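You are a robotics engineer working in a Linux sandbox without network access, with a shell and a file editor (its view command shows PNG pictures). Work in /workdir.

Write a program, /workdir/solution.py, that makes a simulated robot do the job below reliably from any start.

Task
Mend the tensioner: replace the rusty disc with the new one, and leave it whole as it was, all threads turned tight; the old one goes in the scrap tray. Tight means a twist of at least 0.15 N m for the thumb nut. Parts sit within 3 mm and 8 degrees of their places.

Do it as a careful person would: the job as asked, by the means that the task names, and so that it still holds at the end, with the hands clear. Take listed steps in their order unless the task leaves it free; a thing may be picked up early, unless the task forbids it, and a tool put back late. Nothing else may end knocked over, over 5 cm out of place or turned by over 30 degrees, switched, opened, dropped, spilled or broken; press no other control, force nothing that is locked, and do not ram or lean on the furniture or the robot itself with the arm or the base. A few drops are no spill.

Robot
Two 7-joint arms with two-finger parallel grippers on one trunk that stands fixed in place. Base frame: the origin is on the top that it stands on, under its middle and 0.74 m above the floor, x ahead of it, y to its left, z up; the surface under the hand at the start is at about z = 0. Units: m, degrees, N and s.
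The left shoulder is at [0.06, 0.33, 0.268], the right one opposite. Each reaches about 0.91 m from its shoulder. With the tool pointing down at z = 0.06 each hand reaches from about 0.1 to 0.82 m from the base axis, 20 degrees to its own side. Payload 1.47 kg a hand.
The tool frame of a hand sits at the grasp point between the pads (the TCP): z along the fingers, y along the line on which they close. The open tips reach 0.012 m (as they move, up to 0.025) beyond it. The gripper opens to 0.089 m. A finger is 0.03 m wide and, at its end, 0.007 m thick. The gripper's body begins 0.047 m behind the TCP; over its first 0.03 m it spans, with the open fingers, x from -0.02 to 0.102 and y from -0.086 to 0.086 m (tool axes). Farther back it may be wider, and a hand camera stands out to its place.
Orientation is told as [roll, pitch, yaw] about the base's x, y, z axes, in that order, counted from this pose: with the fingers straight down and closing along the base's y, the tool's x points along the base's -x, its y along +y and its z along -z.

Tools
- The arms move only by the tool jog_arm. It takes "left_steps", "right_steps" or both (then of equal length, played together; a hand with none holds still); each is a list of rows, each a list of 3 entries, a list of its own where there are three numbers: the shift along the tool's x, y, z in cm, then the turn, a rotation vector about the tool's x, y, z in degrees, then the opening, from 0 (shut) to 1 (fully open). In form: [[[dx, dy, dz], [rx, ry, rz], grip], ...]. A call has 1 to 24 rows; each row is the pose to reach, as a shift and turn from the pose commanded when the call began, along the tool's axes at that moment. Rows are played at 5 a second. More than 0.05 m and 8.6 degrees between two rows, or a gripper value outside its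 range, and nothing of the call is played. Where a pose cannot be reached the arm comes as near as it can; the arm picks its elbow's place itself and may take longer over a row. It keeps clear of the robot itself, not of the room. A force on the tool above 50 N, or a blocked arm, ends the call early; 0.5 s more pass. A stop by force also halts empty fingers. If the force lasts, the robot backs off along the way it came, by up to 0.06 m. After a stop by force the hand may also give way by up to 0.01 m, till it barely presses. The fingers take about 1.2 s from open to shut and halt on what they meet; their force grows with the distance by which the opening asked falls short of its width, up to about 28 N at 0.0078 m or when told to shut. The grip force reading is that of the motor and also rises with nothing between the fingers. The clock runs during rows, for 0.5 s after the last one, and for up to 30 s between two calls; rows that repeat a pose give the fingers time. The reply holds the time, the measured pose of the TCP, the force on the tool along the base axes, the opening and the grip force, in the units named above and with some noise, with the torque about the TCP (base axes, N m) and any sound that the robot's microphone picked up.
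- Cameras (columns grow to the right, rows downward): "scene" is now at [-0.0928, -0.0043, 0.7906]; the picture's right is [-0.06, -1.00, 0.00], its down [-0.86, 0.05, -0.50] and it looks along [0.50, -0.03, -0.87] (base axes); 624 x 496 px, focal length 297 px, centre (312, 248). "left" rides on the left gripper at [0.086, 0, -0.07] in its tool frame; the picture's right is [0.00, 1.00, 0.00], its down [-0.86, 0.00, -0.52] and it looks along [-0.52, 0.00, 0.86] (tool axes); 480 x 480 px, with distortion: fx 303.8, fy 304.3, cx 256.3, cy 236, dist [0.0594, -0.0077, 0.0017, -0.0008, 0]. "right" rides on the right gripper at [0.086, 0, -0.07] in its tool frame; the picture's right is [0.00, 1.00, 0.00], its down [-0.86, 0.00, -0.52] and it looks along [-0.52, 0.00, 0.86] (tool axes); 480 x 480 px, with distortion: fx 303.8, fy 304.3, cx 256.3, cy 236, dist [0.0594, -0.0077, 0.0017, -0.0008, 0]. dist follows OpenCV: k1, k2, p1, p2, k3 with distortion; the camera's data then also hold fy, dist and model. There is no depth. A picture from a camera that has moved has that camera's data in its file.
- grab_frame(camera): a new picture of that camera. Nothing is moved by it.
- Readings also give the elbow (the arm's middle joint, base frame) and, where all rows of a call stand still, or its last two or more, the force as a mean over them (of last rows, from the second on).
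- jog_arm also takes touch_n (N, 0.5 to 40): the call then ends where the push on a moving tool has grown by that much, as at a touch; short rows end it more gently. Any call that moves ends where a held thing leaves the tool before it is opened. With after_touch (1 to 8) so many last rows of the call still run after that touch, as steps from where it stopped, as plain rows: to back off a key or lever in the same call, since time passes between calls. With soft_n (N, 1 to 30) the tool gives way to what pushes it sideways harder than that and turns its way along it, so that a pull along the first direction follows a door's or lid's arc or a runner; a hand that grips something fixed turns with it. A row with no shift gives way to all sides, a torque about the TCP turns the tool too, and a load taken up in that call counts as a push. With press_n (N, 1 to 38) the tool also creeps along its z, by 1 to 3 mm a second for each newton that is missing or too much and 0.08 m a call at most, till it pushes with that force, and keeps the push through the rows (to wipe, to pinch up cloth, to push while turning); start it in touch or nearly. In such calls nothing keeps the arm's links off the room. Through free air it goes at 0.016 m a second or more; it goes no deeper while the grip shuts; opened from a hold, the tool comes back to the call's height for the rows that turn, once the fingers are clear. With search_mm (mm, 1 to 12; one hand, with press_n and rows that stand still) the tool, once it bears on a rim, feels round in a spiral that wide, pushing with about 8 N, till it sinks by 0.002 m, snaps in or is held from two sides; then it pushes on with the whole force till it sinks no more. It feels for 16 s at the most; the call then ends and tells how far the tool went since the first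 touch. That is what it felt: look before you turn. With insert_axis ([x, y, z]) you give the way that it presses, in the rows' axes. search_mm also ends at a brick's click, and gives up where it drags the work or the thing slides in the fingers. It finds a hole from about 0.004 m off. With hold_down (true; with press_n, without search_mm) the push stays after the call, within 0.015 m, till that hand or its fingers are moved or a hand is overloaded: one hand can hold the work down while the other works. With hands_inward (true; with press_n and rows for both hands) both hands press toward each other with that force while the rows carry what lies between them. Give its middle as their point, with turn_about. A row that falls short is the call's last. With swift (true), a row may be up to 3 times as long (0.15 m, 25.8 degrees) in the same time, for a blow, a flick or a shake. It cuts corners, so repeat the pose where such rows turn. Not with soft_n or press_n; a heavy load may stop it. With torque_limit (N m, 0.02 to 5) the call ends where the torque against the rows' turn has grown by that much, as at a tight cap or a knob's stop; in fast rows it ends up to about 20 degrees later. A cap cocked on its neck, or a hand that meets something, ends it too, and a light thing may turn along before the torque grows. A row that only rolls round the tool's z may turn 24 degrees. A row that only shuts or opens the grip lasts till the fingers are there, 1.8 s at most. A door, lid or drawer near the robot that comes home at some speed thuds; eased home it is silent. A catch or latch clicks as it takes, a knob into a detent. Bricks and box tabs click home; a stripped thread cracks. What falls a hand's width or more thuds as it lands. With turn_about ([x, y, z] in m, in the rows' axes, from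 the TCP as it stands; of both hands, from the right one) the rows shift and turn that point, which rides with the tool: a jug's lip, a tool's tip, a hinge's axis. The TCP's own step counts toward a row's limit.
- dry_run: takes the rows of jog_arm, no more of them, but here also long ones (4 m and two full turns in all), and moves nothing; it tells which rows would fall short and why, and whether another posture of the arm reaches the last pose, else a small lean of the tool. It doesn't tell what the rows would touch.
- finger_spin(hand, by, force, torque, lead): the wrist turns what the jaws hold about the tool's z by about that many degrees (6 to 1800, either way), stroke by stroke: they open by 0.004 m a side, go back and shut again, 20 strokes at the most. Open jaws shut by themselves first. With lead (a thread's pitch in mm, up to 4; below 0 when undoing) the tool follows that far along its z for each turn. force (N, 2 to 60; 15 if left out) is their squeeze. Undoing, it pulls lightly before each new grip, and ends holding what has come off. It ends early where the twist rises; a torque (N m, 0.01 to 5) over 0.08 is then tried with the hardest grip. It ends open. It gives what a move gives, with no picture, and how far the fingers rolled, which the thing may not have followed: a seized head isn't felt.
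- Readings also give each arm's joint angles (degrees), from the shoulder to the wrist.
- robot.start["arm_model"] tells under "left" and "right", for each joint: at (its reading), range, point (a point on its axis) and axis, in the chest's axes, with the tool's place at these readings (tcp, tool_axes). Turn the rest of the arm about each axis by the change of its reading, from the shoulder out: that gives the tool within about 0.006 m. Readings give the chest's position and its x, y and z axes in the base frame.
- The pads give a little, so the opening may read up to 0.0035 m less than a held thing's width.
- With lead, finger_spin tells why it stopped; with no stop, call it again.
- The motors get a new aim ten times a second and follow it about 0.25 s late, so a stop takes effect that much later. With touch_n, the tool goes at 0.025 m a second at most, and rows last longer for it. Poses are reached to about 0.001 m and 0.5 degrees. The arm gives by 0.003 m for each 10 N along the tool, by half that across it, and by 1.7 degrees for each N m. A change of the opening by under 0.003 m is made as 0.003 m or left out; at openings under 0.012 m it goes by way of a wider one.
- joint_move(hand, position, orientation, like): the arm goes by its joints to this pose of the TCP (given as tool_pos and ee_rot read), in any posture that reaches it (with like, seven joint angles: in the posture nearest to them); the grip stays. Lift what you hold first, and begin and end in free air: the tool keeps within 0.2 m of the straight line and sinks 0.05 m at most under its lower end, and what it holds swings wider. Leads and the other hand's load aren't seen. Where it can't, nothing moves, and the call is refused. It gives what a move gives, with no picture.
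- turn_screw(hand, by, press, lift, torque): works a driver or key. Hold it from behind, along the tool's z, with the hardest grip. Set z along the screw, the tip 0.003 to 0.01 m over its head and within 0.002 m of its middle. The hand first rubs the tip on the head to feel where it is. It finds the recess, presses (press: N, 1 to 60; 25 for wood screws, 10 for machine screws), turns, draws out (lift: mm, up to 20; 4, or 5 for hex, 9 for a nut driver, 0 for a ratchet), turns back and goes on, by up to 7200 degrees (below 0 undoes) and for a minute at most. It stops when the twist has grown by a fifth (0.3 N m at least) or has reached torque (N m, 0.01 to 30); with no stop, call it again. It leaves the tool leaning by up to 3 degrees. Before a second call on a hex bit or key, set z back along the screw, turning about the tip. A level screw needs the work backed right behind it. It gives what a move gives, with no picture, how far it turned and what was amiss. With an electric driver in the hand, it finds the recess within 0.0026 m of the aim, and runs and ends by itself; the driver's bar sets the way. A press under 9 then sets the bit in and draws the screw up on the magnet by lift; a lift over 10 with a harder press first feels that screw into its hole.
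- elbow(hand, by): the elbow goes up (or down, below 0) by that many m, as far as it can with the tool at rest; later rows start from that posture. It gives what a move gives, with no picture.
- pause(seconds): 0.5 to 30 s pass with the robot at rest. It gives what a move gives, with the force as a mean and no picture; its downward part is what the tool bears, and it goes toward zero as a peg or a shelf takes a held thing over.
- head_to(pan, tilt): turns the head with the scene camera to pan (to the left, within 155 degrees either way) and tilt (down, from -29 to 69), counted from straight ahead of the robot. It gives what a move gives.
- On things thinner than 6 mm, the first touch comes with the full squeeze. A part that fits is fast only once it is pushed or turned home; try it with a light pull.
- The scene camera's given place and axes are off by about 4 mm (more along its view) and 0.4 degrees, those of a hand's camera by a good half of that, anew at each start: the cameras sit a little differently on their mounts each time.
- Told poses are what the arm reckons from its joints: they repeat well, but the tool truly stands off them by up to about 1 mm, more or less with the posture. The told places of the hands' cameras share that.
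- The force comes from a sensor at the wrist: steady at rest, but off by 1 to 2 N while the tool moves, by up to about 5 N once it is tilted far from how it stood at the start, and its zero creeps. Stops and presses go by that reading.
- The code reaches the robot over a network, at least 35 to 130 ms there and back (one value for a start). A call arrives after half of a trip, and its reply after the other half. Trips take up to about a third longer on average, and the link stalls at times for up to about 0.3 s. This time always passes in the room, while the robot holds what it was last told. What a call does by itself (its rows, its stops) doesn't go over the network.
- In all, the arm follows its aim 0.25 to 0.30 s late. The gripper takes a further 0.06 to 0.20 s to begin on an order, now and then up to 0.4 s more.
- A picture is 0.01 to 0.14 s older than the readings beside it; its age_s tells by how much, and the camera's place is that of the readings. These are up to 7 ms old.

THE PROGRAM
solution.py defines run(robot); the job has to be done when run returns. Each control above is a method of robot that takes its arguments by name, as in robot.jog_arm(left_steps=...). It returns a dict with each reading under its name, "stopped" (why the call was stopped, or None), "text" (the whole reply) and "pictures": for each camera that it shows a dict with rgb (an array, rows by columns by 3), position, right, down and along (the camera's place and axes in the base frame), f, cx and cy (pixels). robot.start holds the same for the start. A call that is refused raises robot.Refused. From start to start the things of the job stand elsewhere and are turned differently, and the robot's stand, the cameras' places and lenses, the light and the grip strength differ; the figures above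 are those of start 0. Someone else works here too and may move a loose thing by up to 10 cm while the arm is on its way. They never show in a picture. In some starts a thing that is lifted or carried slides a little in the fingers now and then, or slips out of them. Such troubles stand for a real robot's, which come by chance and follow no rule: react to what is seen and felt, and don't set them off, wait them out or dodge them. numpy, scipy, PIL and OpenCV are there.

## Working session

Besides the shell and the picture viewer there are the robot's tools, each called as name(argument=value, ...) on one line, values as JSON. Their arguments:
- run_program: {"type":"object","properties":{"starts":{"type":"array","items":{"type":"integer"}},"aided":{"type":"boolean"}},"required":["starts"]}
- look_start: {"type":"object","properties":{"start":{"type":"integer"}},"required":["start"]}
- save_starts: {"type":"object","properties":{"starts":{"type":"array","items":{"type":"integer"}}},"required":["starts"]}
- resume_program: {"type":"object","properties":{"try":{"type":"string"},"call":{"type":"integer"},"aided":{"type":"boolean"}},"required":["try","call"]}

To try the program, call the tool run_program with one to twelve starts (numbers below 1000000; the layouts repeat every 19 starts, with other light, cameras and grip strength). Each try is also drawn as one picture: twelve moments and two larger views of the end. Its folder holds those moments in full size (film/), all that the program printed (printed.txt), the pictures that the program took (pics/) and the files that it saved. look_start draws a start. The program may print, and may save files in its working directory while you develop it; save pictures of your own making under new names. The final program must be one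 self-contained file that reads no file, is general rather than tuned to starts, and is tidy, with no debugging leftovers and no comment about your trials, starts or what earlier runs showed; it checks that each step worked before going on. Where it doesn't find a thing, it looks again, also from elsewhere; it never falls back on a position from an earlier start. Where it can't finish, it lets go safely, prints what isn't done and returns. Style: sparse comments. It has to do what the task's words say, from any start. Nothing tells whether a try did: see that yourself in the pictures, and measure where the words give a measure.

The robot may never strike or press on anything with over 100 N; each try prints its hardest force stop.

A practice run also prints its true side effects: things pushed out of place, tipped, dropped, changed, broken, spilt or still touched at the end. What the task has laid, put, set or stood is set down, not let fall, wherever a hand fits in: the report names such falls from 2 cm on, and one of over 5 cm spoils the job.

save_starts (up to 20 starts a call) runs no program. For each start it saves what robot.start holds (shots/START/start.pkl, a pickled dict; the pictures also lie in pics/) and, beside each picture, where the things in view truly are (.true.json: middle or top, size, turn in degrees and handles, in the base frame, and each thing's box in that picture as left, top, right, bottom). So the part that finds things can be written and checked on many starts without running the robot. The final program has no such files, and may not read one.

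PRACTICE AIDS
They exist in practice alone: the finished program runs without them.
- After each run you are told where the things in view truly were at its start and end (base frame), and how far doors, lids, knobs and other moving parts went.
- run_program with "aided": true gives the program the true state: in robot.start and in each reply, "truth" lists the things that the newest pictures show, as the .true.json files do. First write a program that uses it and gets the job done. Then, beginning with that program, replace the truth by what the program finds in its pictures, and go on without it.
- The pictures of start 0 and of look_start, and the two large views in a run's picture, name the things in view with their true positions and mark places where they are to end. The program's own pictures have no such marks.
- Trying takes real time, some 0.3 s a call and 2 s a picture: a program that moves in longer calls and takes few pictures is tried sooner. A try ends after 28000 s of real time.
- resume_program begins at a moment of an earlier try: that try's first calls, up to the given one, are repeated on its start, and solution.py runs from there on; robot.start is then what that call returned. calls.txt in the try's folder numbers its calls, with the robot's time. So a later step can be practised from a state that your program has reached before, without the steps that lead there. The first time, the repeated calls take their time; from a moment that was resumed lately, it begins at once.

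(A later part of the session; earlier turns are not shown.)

View /workdir/v/r0.png

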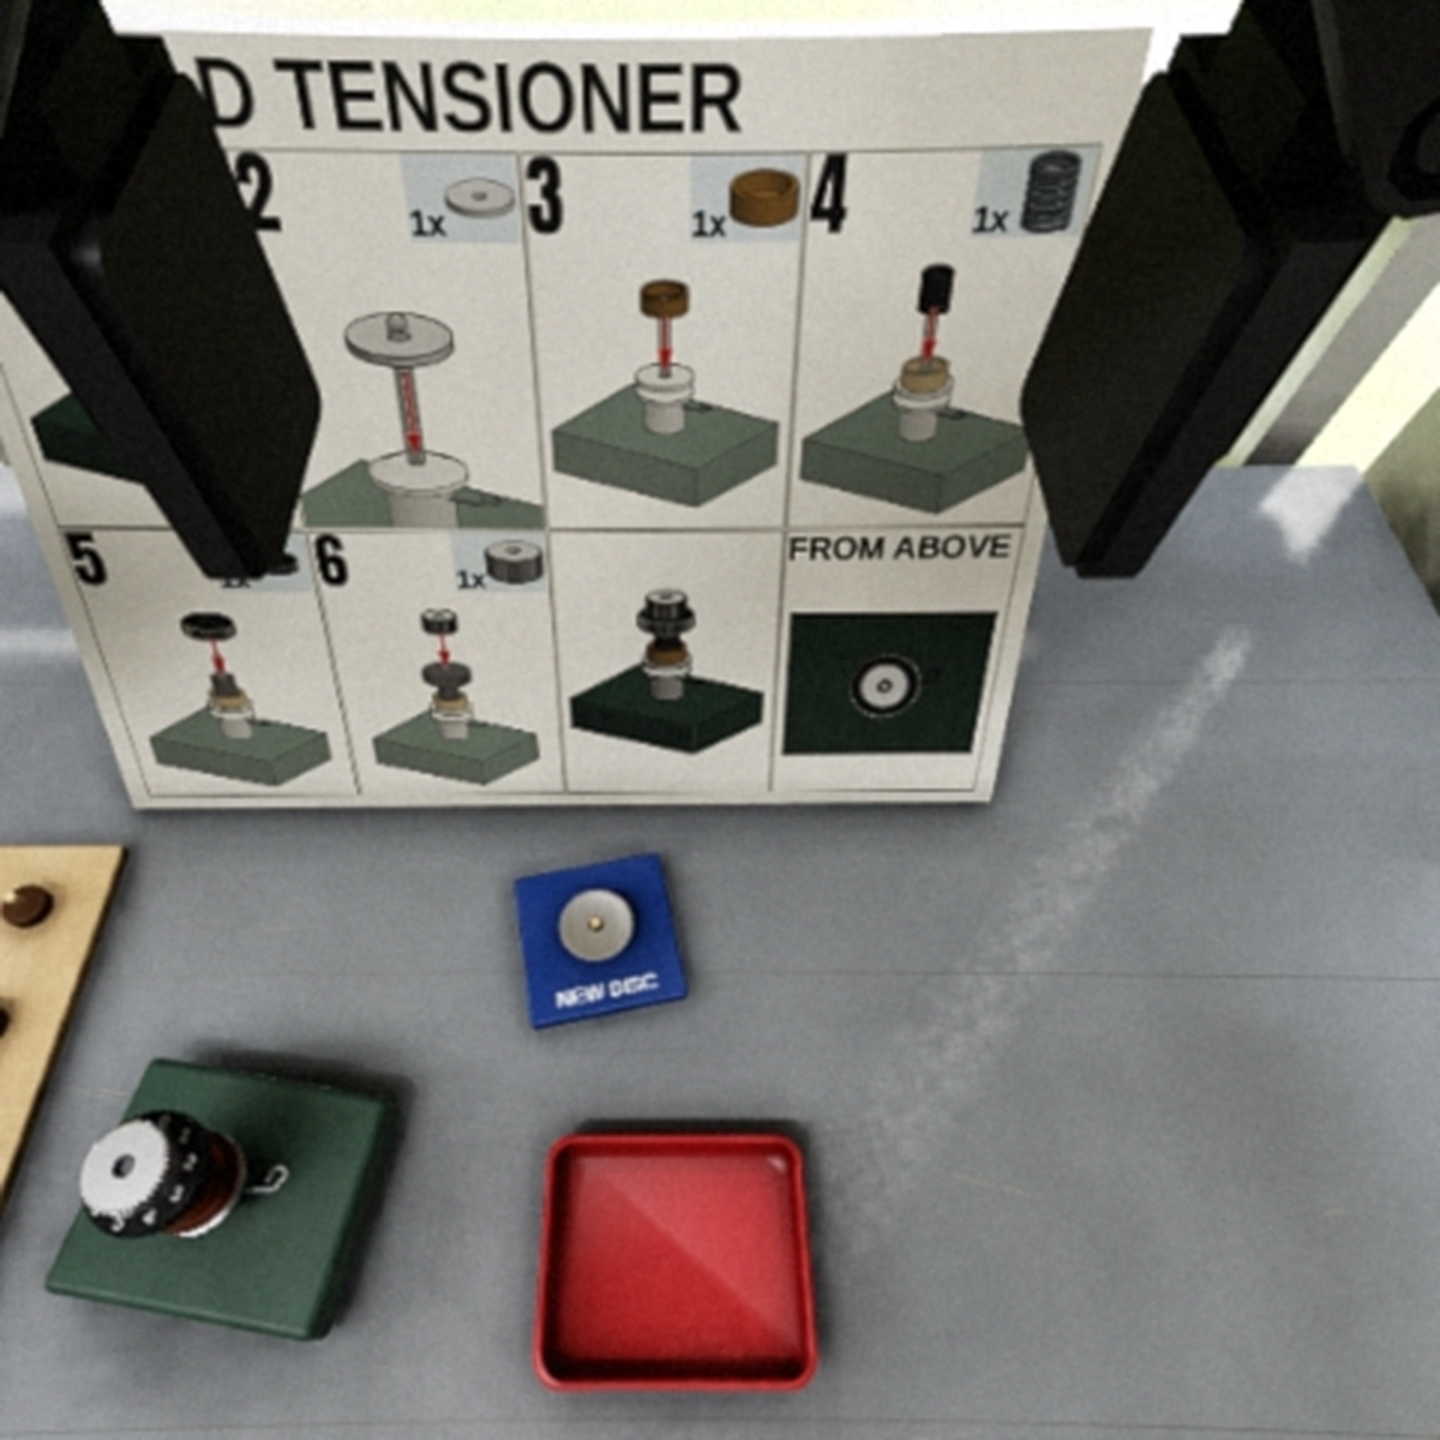

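View /workdir/v/m0.png

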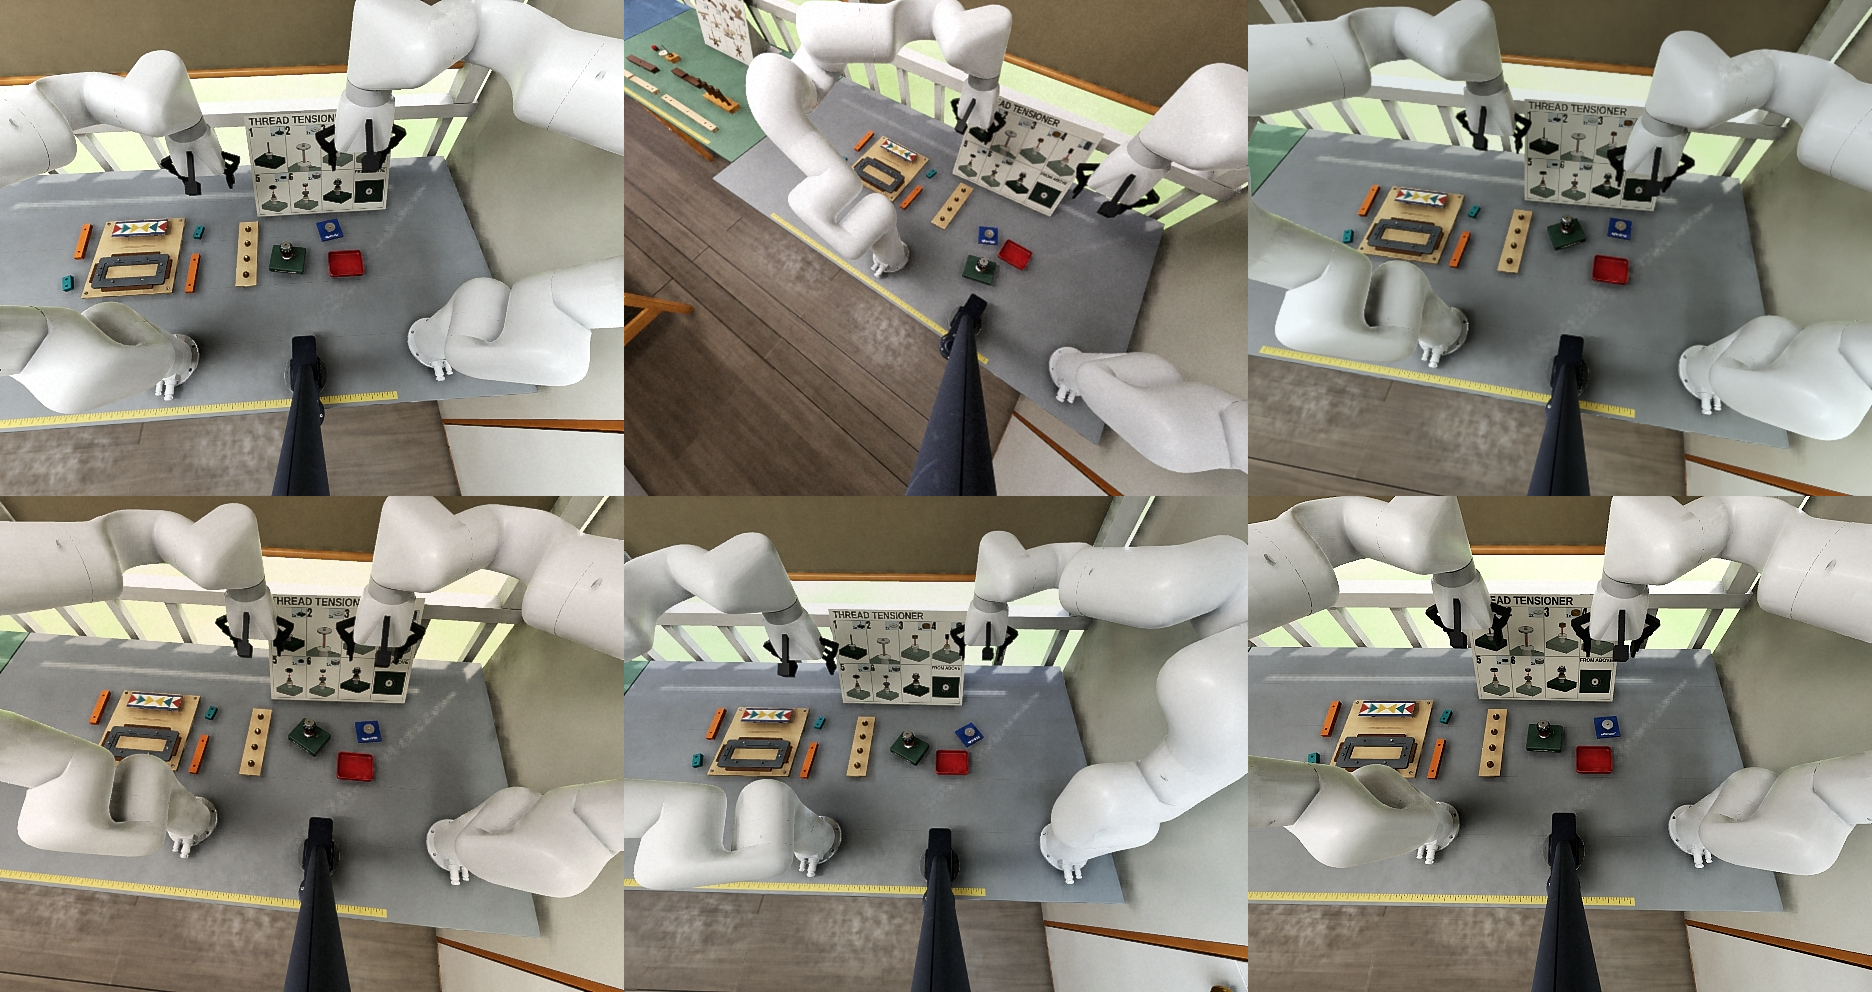

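View /workdir/v/m1.png

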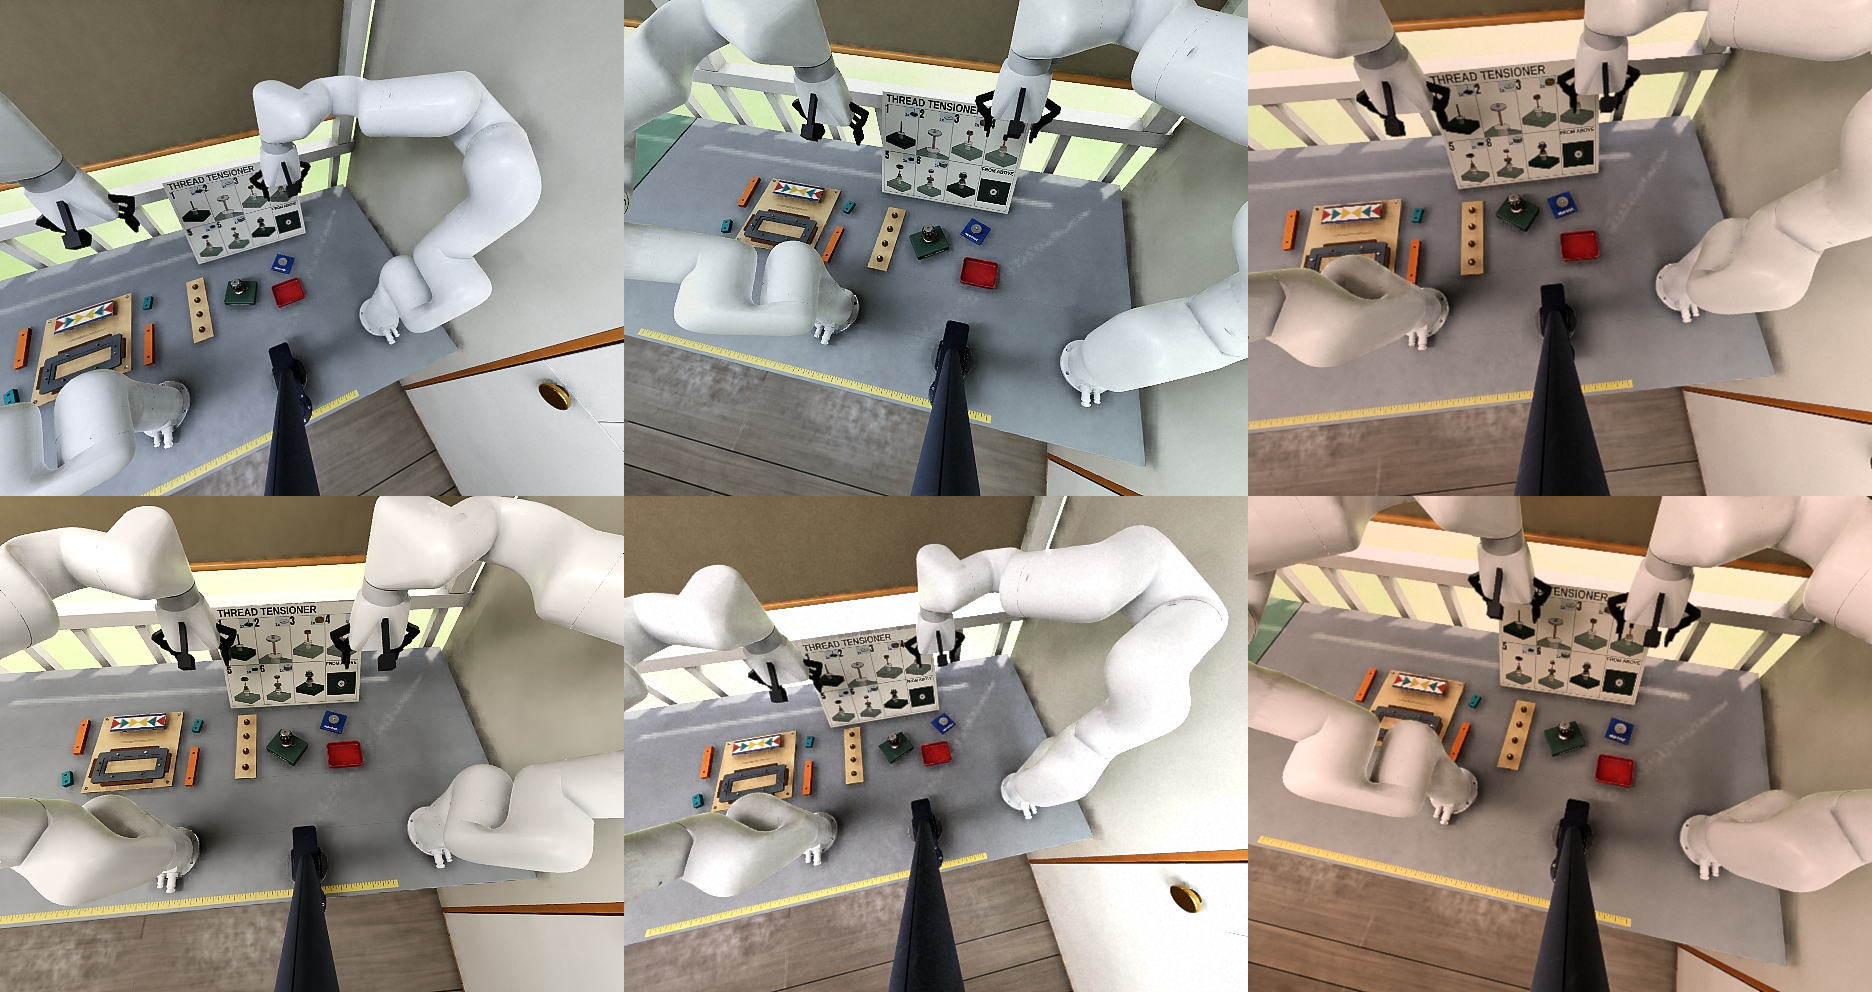

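View /workdir/v/m2.png

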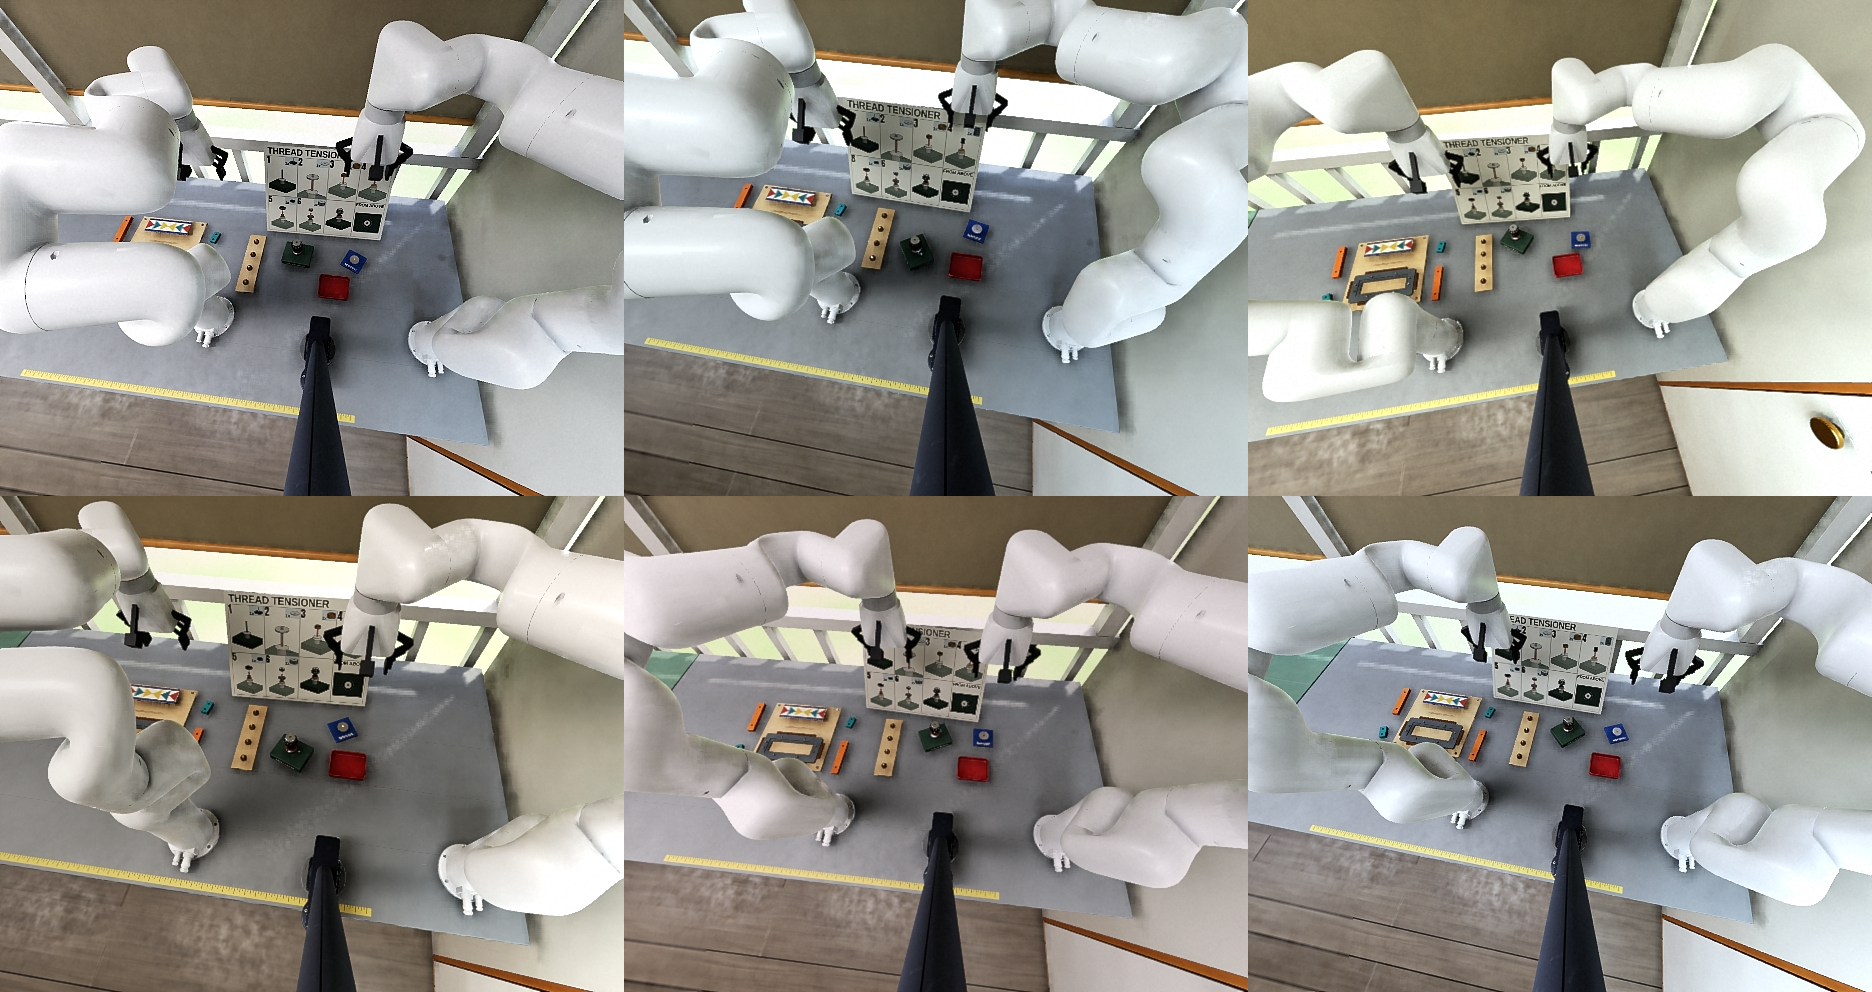

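```bash
cd /workdir; mkdir -p dev; cat > dev/base0.py <<'EOF'
import pickle, time
import numpy as np, cv2
from scipy.spatial.transform import Rotation as Rot

R0 = np.diag([-1.0, 1.0, -1.0])
def rot_of(rpy): return Rot.from_euler('xyz', rpy, degrees=True).as_matrix() @ R0
def pose(r, h): return np.array(r[h+'_tool_pos']), rot_of(r[h+'_ee_rot'])

class X:
    def __init__(s, robot):
        s.r = robot; s.last = robot.start; s.grip = {'left':1.0,'right':1.0}; s.log=[]
    def call(s, name, show=False, **k):
        r = getattr(s.r, name)(**k)
        if show: print('##', name, {a:b for a,b in k.items() if 'steps' not in a}, '\n', r['text'])
        if 'left_tool_pos' in r: s.last = r
        return r
    def go(s, h, p, rpy=(0,0,0), grip=None, step=0.03, show=False, **k):
        if grip is not None: s.grip[h]=grip
        p0,R_0 = pose(s.last,h)
        d = R_0.T@(np.array(p)-p0); rv = Rot.from_matrix(R_0.T@rot_of(rpy)).as_rotvec(degrees=True)
        n = int(max(1,np.ceil(np.linalg.norm(d)/step),np.ceil(np.linalg.norm(rv)/8)))
        if n>23:
            m=23/n
            rows=[[list(d*100*m*(i+1)/23),list(rv*m*(i+1)/23),s.grip[h]] for i in range(23)]
            s.call('jog_arm',**{h+'_steps':rows},**k)
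            return s.go(h,p,rpy,grip,step,show,**k)
        rows=[[list(d*100*(i+1)/n),list(rv*(i+1)/n),s.grip[h]] for i in range(n)]
        rows.append(rows[-1])
        r = s.call('jog_arm',show=show,**{h+'_steps':rows},**k)
        print('go',h,np.round(p,4),rpy,'->',r[h+'_tool_pos'],r[h+'_ee_rot'],r['stopped'],'F',r[h+'_force'],'gap',r[h+'_finger_gap'],r[h+'_gripper_force'],r[h+'_joint angles'],'t',r['clock'])
        return r
    def snap(s, cam, tag=''):
        r = s.r.grab_frame(camera=cam)
        s.log.append(dict(tag=tag,cam=cam,pic=r['pictures'][cam],read={k:v for k,v in s.last.items() if k not in('pictures',)},truth=r.get('truth')))
        return r
    def save(s):
        pickle.dump(s.log,open('log.pkl','wb'))
def things(r):
    t=r['truth']
    if isinstance(t,dict): t=t.get('things',t)
    return {x['name']:x for x in t if 'centre' in x}
EOF
cat > dev/e1.py <<'EOF'
def run(robot):
    x = X(robot)
    print(type(robot.start['truth']), str(robot.start['truth'])[:300])
    T = things(robot.start)
    b = np.array(T['tensioner block']['centre']); bd=np.array(T['parts board']['centre']); hd=np.array(T['spare disc holder']['centre'])
    x.go('right',[0.25,-0.35,0.3])
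    r=x.go('left',[b[0],b[1],0.2],show=True)
    print(r.keys(), r['pictures'].keys())
    r=x.snap('left','b200'); print(r.keys(), r['text'])
    x.go('left',[b[0],b[1],0.14]); x.snap('left','b140')
    x.go('left',[b[0],b[1],0.11]); x.snap('left','b110')
    x.go('left',[b[0],b[1],0.14]);
    x.go('left',[b[0],b[1],0.14],(0,0,60)); x.snap('left','b140y60')
    x.go('left',[b[0],b[1],0.14],(0,0,-60)); x.snap('left','b140y-60')
    x.go('left',[b[0],b[1],0.14],(0,0,0))
    x.go('left',[b[0]+0.03,b[1],0.15],(0,0,0)); x.snap('left','btop')
    x.go('left',[b[0]-0.04,b[1],0.15],(0,0,0))
    x.go('left',[b[0]-0.05,b[1],0.10],(0,-25,0)); x.snap('left','bside')
    x.go('left',[b[0]-0.04,b[1],0.17],(0,0,0))
    x.go('left',[bd[0],bd[1],0.17]); x.snap('left','board')
    x.go('left',[bd[0]-0.026,bd[1],0.06]); x.snap('left','peg')
    x.go('left',[bd[0]-0.05,bd[1],0.06],(0,-25,0)); x.snap('left','pegside')
    x.go('left',[bd[0],bd[1],0.17])
    x.go('left',[hd[0],hd[1],0.17]); x.snap('left','holder170')
    x.go('left',[hd[0],hd[1],0.05]); x.snap('left','holder50')
    x.go('left',[hd[0]-0.03,hd[1],0.06],(0,-25,0)); x.snap('left','holderside')
    x.go('left',[0.3,-0.05,0.2])
    for g in (0.75,0.5,0.36,0.25,0.15,0):
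        x.go('left',[0.3,-0.05,0.2],grip=g); x.call('pause',seconds=1.0); x.snap('left','g%.2f'%g)
    x.save()
EOF
cat dev/base0.py dev/e1.py > solution.py
```

```text
(no output)
```

run_program(starts=[0], aided=true)

```text
start 0: the program ran to its end; ended at 53 s after 51 calls; force stops 0; side effects: none; picture: runs/002_start0/film.png
truly, at the start (base frame, m): tensioner block middle [0.32, 0.036, 0.048], turned -100.0 degrees; new disc middle [0.422, -0.098, 0.019], turned -79.0 degrees; spring cup middle [0.32, 0.036, 0.059], turned -100.0 degrees; tension spring middle [0.32, 0.036, 0.068], turned -100.0 degrees; number ring middle [0.32, 0.036, 0.082], turned -100.0 degrees; thumb nut middle [0.32, 0.036, 0.093], turned -100.0 degrees; rusty disc middle [0.32, 0.036, 0.053], turned -100.0 degrees; scrap tray top [0.298, -0.133, 0.004], turned -90.0 degrees; parts board middle [0.358, 0.157, 0.013], turned 0.0 degrees; short frame clamp middle [0.438, 0.312, 0.007], turned -102.0 degrees; long frame clamp middle [0.298, 0.312, 0.007], turned -2.0 degrees; tensioner leaflet middle [0.586, -0.079, 0.133], turned -90.0 degrees; spare disc holder middle [0.422, -0.098, 0.013], turned -79.0 degrees; scrap tray middle [0.298, -0.133, 0.009], turned -90.0 degrees; patchwork strip middle [0.453, 0.487, 0.027], turned -90.0 degrees; border frame middle [0.313, 0.487, 0.018], turned -90.0 degrees
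truly, at the end (base frame, m): tensioner block middle [0.32, 0.036, 0.048], turned -100.0 degrees; new disc middle [0.422, -0.098, 0.019], turned -79.0 degrees; spring cup middle [0.32, 0.036, 0.059], turned -100.0 degrees; tension spring middle [0.32, 0.036, 0.068], turned -100.0 degrees; number ring middle [0.32, 0.036, 0.082], turned -100.0 degrees; thumb nut middle [0.32, 0.036, 0.093], turned -100.0 degrees; rusty disc middle [0.32, 0.036, 0.053], turned -100.0 degrees; scrap tray top [0.298, -0.133, 0.004], turned -90.0 degrees; scrap tray middle [0.298, -0.133, 0.009], turned -90.0 degrees; spare disc holder middle [0.422, -0.098, 0.013], turned -79.0 degrees; parts board middle [0.358, 0.157, 0.013], turned 0.0 degrees; tensioner leaflet middle [0.586, -0.079, 0.133], turned -90.0 degrees; long frame clamp middle [0.298, 0.312, 0.007], turned -2.0 degrees; short frame clamp middle [0.438, 0.312, 0.007], turned -102.0 degrees
ft [0.358 0.157 0.17 ] (0, 0, 0) -> [0.3572, 0.1571, 0.1695] [0.0, -0.1, -0.1] None F [0.2, -0.1, 0.0] gap 0.0888 0.1 [86.4, -33.6, -52.8, 145.7, -30.7, 60.0, -124.8] t 24.6
go left [0.332 0.157 0.06 ] (0, 0, 0) -> [0.3321, 0.1569, 0.0605] [-0.1, 0.2, 0.3] None F [0.4, -0.3, 0.0] gap 0.0888 0.1 [94.9, -18.9, -67.6, 157.0, -31.5, 34.7, -124.5] t 26.2
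go left [0.308 0.157 0.06 ] (0, -25, 0) -> [0.3077, 0.1573, 0.0597] [0.1, -24.8, -0.2] None F [0.2, 0.0, 0.6] gap 0.0888 0.0 [69.1, -20.4, -37.8, 169.6, -81.2, 25.0, -74.2] t 27.8
go left [0.358 0.157 0.17 ] (0, 0, 0) -> [0.3579, 0.1561, 0.1706] [0.1, -0.3, 0.2] None F [0.1, 0.1, -0.1] gap 0.0888 0.0 [85.1, -32.6, -51.4, 145.7, -29.6, 59.5, -125.2] t 29.6
go left [ 0.422 -0.098  0.17 ] (0, 0, 0) -> [0.4202, -0.098, 0.1693] [0.0, -0.2, -0.3] None F [-0.2, -0.1, 0.0] gap 0.0888 0.0 [93.8, 29.8, -52.6, 100.0, 26.1, 63.3, -147.5] t 32.3
go left [ 0.422 -0.098  0.05 ] (0, 0, 0) -> [0.4222, -0.098, 0.0504] [-0.1, 0.1, 0.1] None F [-0.2, -0.2, 0.1] gap 0.0888 0.0 [88.3, 40.3, -44.5, 104.5, 36.3, 50.5, -153.5] t 33.9
go left [ 0.392 -0.098  0.06 ] (0, -25, 0) -> [0.3922, -0.098, 0.0605] [0.1, -24.8, 0.1] None F [-0.3, -0.1, 0.0] gap 0.0888 0.1 [115.7, 41.5, -58.2, 123.4, 28.8, 24.1, -137.2] t 35.5
go left [ 0.3  -0.05  0.2 ] (0, 0, 0) -> [0.2998, -0.05, 0.1995] [-0.3, -0.1, -0.2] None F [-0.3, 0.2, -0.3] gap 0.0888 0.0 [154.3, 14.4, -100.6, 124.0, 16.6, 59.5, -135.3] t 37.5
go left [ 0.3  -0.05  0.2 ] (0, 0, 0) -> [0.2998, -0.0499, 0.2002] [0.2, 0.0, -0.2] None F [0.1, 0.1, -0.1] gap 0.0668 0.1 [153.4, 14.1, -99.6, 123.4, 15.9, 60.1, -134.8] t 38.5
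go left [ 0.3  -0.05  0.2 ] (0, 0, 0) -> [0.2998, -0.0499, 0.2001] [0.2, -0.1, 0.3] None F [0.2, 0.2, -0.1] gap 0.0447 0.1 [153.3, 14.2, -99.5, 123.5, 16.0, 60.1, -134.4] t 41.0
go left [ 0.3  -0.05  0.2 ] (0, 0, 0) -> [0.3002, -0.0498, 0.1999] [-0.2, 0.0, -0.2] None F [-0.4, 0.1, 0.1] gap 0.0319 0.1 [154.2, 14.2, -100.5, 123.8, 16.4, 59.6, -135.2] t 43.6
go left [ 0.3  -0.05  0.2 ] (0, 0, 0) -> [0.3001, -0.0506, 0.1997] [0.1, 0.0, 0.2] None F [0.1, -0.2, 0.1] gap 0.0221 0.0 [153.1, 14.0, -99.3, 123.4, 15.9, 59.9, -134.4] t 46.1
go left [ 0.3  -0.05  0.2 ] (0, 0, 0) -> [0.3005, -0.0494, 0.2006] [0.1, 0.0, 0.2] None F [-0.1, 0.0, 0.0] gap 0.0128 0.0 [153.8, 14.2, -100.1, 123.6, 16.1, 60.1, -134.7] t 48.7
go left [ 0.3  -0.05  0.2 ] (0, 0, 0) -> [0.3003, -0.0496, 0.1997] [0.1, 0.0, 0.2] None F [0.1, 0.1, 0.1] gap 0.0 22.6 [153.6, 14.1, -99.8, 123.7, 16.1, 59.9, -134.6] t 51.2
```

```bash
cd /workdir; ls runs/002_start0 runs/002_start0/pics | head -60; head -c 3500 runs/002_start0/printed.txt; head -5 runs/002_start0/calls.txt | cut -c1-300
cat > dev/mont.py <<'EOF'
import pickle,sys,numpy as np,cv2
def mont(items,out,cols=3,crop=None,scale=1.0,rot=True):
    ims=[]
    for tag,rgb in items:
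        im=np.ascontiguousarray(rgb[:,:,::-1])
        if crop: im=im[crop[1]:crop[3],crop[0]:crop[2]]
        if rot: im=im[::-1,::-1]
        im=cv2.resize(im,None,fx=scale,fy=scale,interpolation=cv2.INTER_CUBIC)
        cv2.putText(im,tag,(4,16),0,0.55,(0,255,255),1,cv2.LINE_AA)
        ims.append(im)
    H=max(i.shape[0] for i in ims);W=max(i.shape[1] for i in ims)
    rows=(len(ims)+cols-1)//cols
    o=np.zeros((rows*H,cols*W,3),np.uint8)
    for k,i in enumerate(ims): o[(k//cols)*H:(k//cols)*H+i.shape[0],(k%cols)*W:(k%cols)*W+i.shape[1]]=i
    cv2.imwrite(out,o)
EOF
python3 -c "
import sys; sys.path.insert(0,'dev')
from mont import *
L=pickle.load(open('runs/002_start0/log.pkl','rb'))
mont([(e['tag'],e['pic']['rgb']) for e in L if e['tag'] in ('b140','b110','btop','bside','board','peg','pegside','holder50','holderside')],'v/a.png',3,scale=1.0)
"
```

```text
runs/002_start0:
calls.txt
film
film.png
log.pkl
pics
printed.txt
solution.py

runs/002_start0/pics:
000_left.json
000_left.png
000_right.json
000_right.png
000_scene.json
000_scene.png
003_left.json
003_left.png
006_left.json
006_left.png
008_left.json
008_left.png
011_left.json
011_left.png
014_left.json
014_left.png
017_left.json
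017_left.png
021_left.json
021_left.png
024_left.json
024_left.png
026_left.json
026_left.png
029_left.json
029_left.png
033_left.json
033_left.png
035_left.json
035_left.png
037_left.json
037_left.png
042_left.json
042_left.png
046_left.json
046_left.png
049_left.json
049_left.png
053_left.json
053_left.png
056_left.json
056_left.png
060_left.json
060_left.png
<class 'list'> [{'name': 'tensioner block', 'centre': [0.32, 0.036, 0.048], 'size': [0.1, 0.08, 0.096], 'yaw': -100.0, 'tilt': 0, 'foot_top_z': [0.0, 0.096]}, {'name': 'new disc', 'centre': [0.422, -0.098, 0.019], 'size': [0.032, 0.032, 0.005], 'yaw': -79.0, 'tilt': 0, 'foot_top_z': [0.016, 0.021]}, {'name': 'spri
go right [ 0.25 -0.35  0.3 ] (0, 0, 0) -> [0.3166, -0.2263, 0.3235] [-0.1, -0.1, 0.3] stopped in row 6 (right hand): the arm was blocked (forearm on something outside); the commanded pose is now the measured one F [0.1, -0.1, 0.1] gap 0.0888 0.0 [50.9, -43.1, -19.3, 135.1, -13.2, 86.5, -142.9] t 2.7
## jog_arm {} 
 clock: 4.9
left_tool_pos: [0.3204, 0.0356, 0.1994]
left_ee_rot: [0.0, 0.0, 0.0]
left_force: [0.1, 0.2, -0.2]
left_torque: [-0.02, 0.02, 0.0]
left_finger_gap: 0.0888
left_gripper_force: 0.1
left_joint angles: [47.8, -12.7, 0.7, 135.3, 0.1, 57.5, -131.6]
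left_elbow: [0.0509, 0.339, 0.565]
right_tool_pos: [0.3166, -0.2264, 0.3236]
right_ee_rot: [-0.1, -0.2, 0.3]
right_force: [0.1, -0.2, 0.1]
right_torque: [0.03, 0.02, 0.0]
right_finger_gap: 0.0888
right_gripper_force: 0.1
right_joint angles: [50.9, -43.2, -19.3, 135.1, -13.3, 86.5, -142.9]
right_elbow: [-0.0299, -0.4681, 0.5161]
left joints allow a turn about the tool's z of: [40.0, -350.0]
chest position: [0.0001, -0.0001, 0.268]
chest axes: [[1.0, 0.0, 0.0], [0.0, 1.0, 0.0], [0.0, 0.0, 1.0]]
head pan, tilt: [-3.7, 59.9]
hardest press of base, trunk or arm so far: 82 N
stops so far: 1
go left [0.32  0.036 0.2  ] (0, 0, 0) -> [0.3204, 0.0356, 0.1994] [0.0, 0.0, 0.0] None F [0.1, 0.2, -0.2] gap 0.0888 0.1 [47.8, -12.7, 0.7, 135.3, 0.1, 57.5, -131.6] t 4.9
dict_keys(['stopped', 'text', 'clock', 'left_tool_pos', 'left_ee_rot', 'left_force', 'left_torque', 'left_finger_gap', 'left_gripper_force', 'left_joint angles', 'left_elbow', 'right_tool_pos', 'right_ee_rot', 'right_force', 'right_torque', 'right_finger_gap', 'right_gripper_force', 'right_joint angles', 'right_elbow', "left joints allow a turn about the tool's z of", 'chest position', 'chest axes', 'head pan, tilt', 'hardest press of base, trunk or arm so far', 'stops so far', 'truth', 'pictures']) dict_keys([])
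dict_keys(['stopped', 'text', 'taken', 'truth', 'pictures']) taken
go left [0.32  0.036 0.14 ] (0, 0, 0) -> [0.3202, 0.0359, 0.1404] [0.0, 0.0, 0.0] None F [0.2, 0.0, 0.4] gap 0.0888 0.0 [47.6, -7.5, 0.9, 140.7, 0.2, 46.8, -131.6] t 6.1
go left [0.32  0.036 0.11 ] (0, 0, 0) -> [0.3196, 0.0364, 0.1104] [0.0, 0.0, 0.0] None F [0.1, 0.1, 0.2] gap 0.0888 0.1 [47.5, -4.0, 1.0, 142.8, 0.1, 41.2, -131.5] t 7.3
go left [0.32  0.036 0.14 ] (0, 0, 0) -> [0.3197, 0.036, 0.1404] [-0.1, 0.0, 0.0] None F [-0.1, -0.1, -0.2] gap 0.0888 0.0 [47.3, -7.6, 1.2, 140.8, 0.2, 46.7, -131.6] t 8.3
go left [0.32  0.036 0.14 ] (0, 0, 60) -> [0.3198, 0.0357, 0.1395] [0.0, 0.0, 60.0] None F [0.2, -0.1, 0.2] gap 0.0888 0.1 [42.6, -7.4, 5.9, 140.8, 1.1, 46.6, -72.2] t 10.7
go left [0.32  0.036 0.14 ] (0, 0, -60) -> [0.3199, 0.0358, 0.1396] [0.2, -0.2, -60.0] None F [0.1, -0.1, -0.2] gap 0.0888 0.1 [114.9, -17.8, -65.1, 140.2, -21.6, 49.4, -174.7] t 14.7
go left [0.32  0.036 0.14 ] (0, 0, 0) -> [0.3203, 0.0359, 0.14] [0.2, 0.3, -0.1] None F [0.0, 0.3, 0.1] gap 0.0888 0.0 [102.9, -12.1, -53.8, 140.1, -13.0, 48.2, -121.6] t 17.1
go left [0.35  0.036 0.15 ] (0, 0, 0) -> [0.35, 0.036, 0.1509] [0.1, -0.2, -0.1] None F [0.0, -0.1, 0.2] gap 0.0888 0.0 [105.8, -9.5, -59.4, 135.7, -11.0, 49.6, -126.1] t 18.2
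go left [0.28  0.036 0.15 ] (0, 0, 0) -> [1 2.7 s jog_arm
2 4.9 s jog_arm
3 4.9 s grab_frame
4 6.1 s jog_arm
5 6.1 s grab_frame
```

View /workdir/v/a.png

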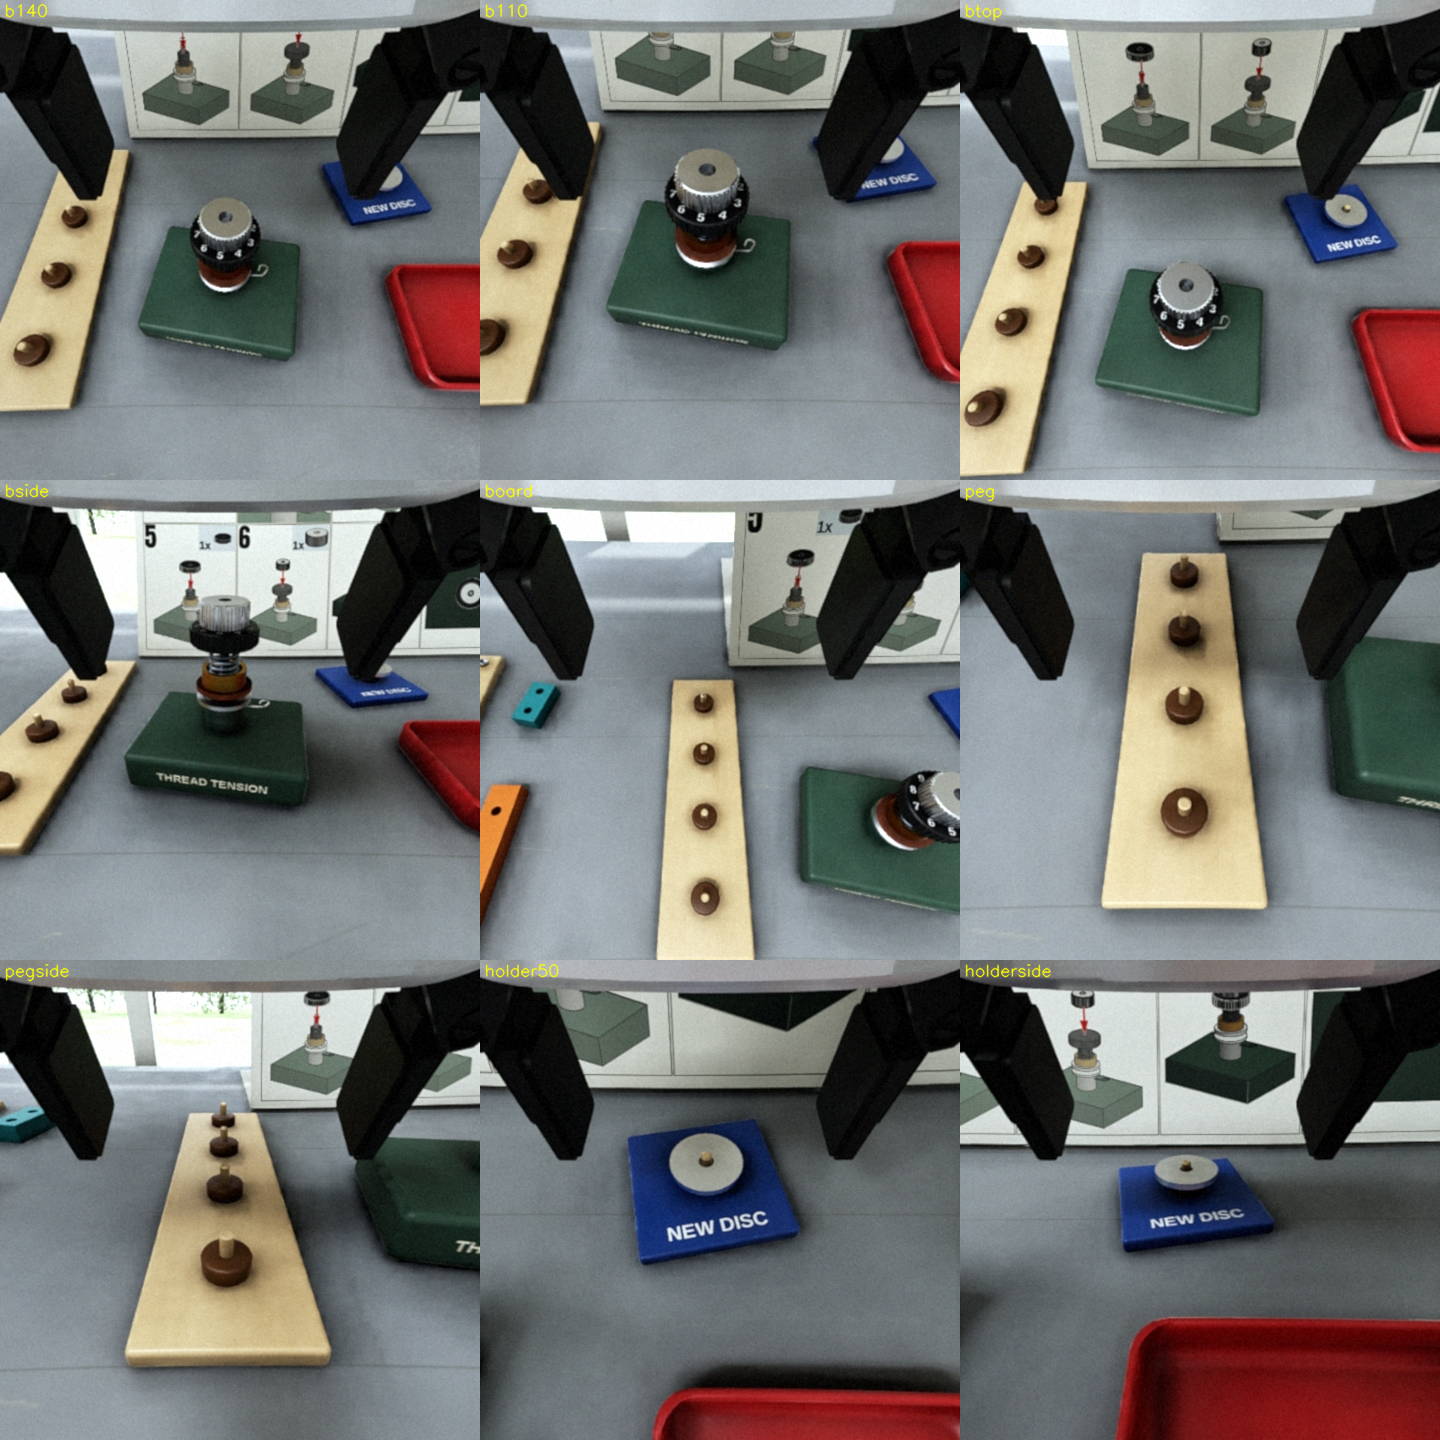

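```bash
cd /workdir; python3 -c "
import sys; sys.path.insert(0,'dev')
from mont import *
L={e['tag']:e for e in pickle.load(open('runs/002_start0/log.pkl','rb'))}
def c(t,u,v,w=70,h=90):
    im=L[t]['pic']['rgb'][::-1,::-1]; return (t,im[v-h:v+h,u-w:u+w])
mont([c('bside',225,180),c('b110',228,215),c('pegside',225,255),c('holderside',226,215)],'v/a.png',4,scale=3.2,rot=False)
"
cat > dev/geo.py <<'EOF'
import numpy as np,cv2
def KD(p): return np.array([[p['f'],0,p['cx']],[0,p.get('fy',p['f']),p['cy']],[0,0,1.]]), np.array(p.get('dist',np.zeros(5)),float)
def RC(p): return np.array([p['right'],p['down'],p['along']],float)
def ray(p,uv):
    K,D=KD(p); n=cv2.undistortPoints(np.array(uv,float).reshape(-1,1,2),K,D).reshape(-1,2)
    return np.c_[n,np.ones(len(n))]@RC(p)
def hit(p,uv,z):
    d=ray(p,uv); o=np.array(p['position']); return o+d*((z-o[2])/d[:,2])[:,None]
def proj(p,P):
    K,D=KD(p); c=(np.array(P,float).reshape(-1,3)-p['position'])@RC(p).T
    return cv2.projectPoints(c,np.zeros(3),np.zeros(3),K,D)[0].reshape(-1,2)
EOF
python3 -c "
import sys,pickle; sys.path.insert(0,'dev')
from geo import *
p=pickle.load(open('shots/0/start.pkl','rb'))['pictures']['scene']
print(hit(p,[(441,157),(490,275),(540,390),(258,216),(385,209)],0))
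"
```

```text
[[ 7.25676269e-01 -5.39659066e-01  1.11022302e-16]
 [ 2.39862535e-01 -5.46707521e-01  0.00000000e+00]
 [-6.55232370e-02 -5.56533973e-01  0.00000000e+00]
 [ 4.96142491e-01  1.35900733e-01  0.00000000e+00]
 [ 4.98160521e-01 -2.85344672e-01  0.00000000e+00]]
```

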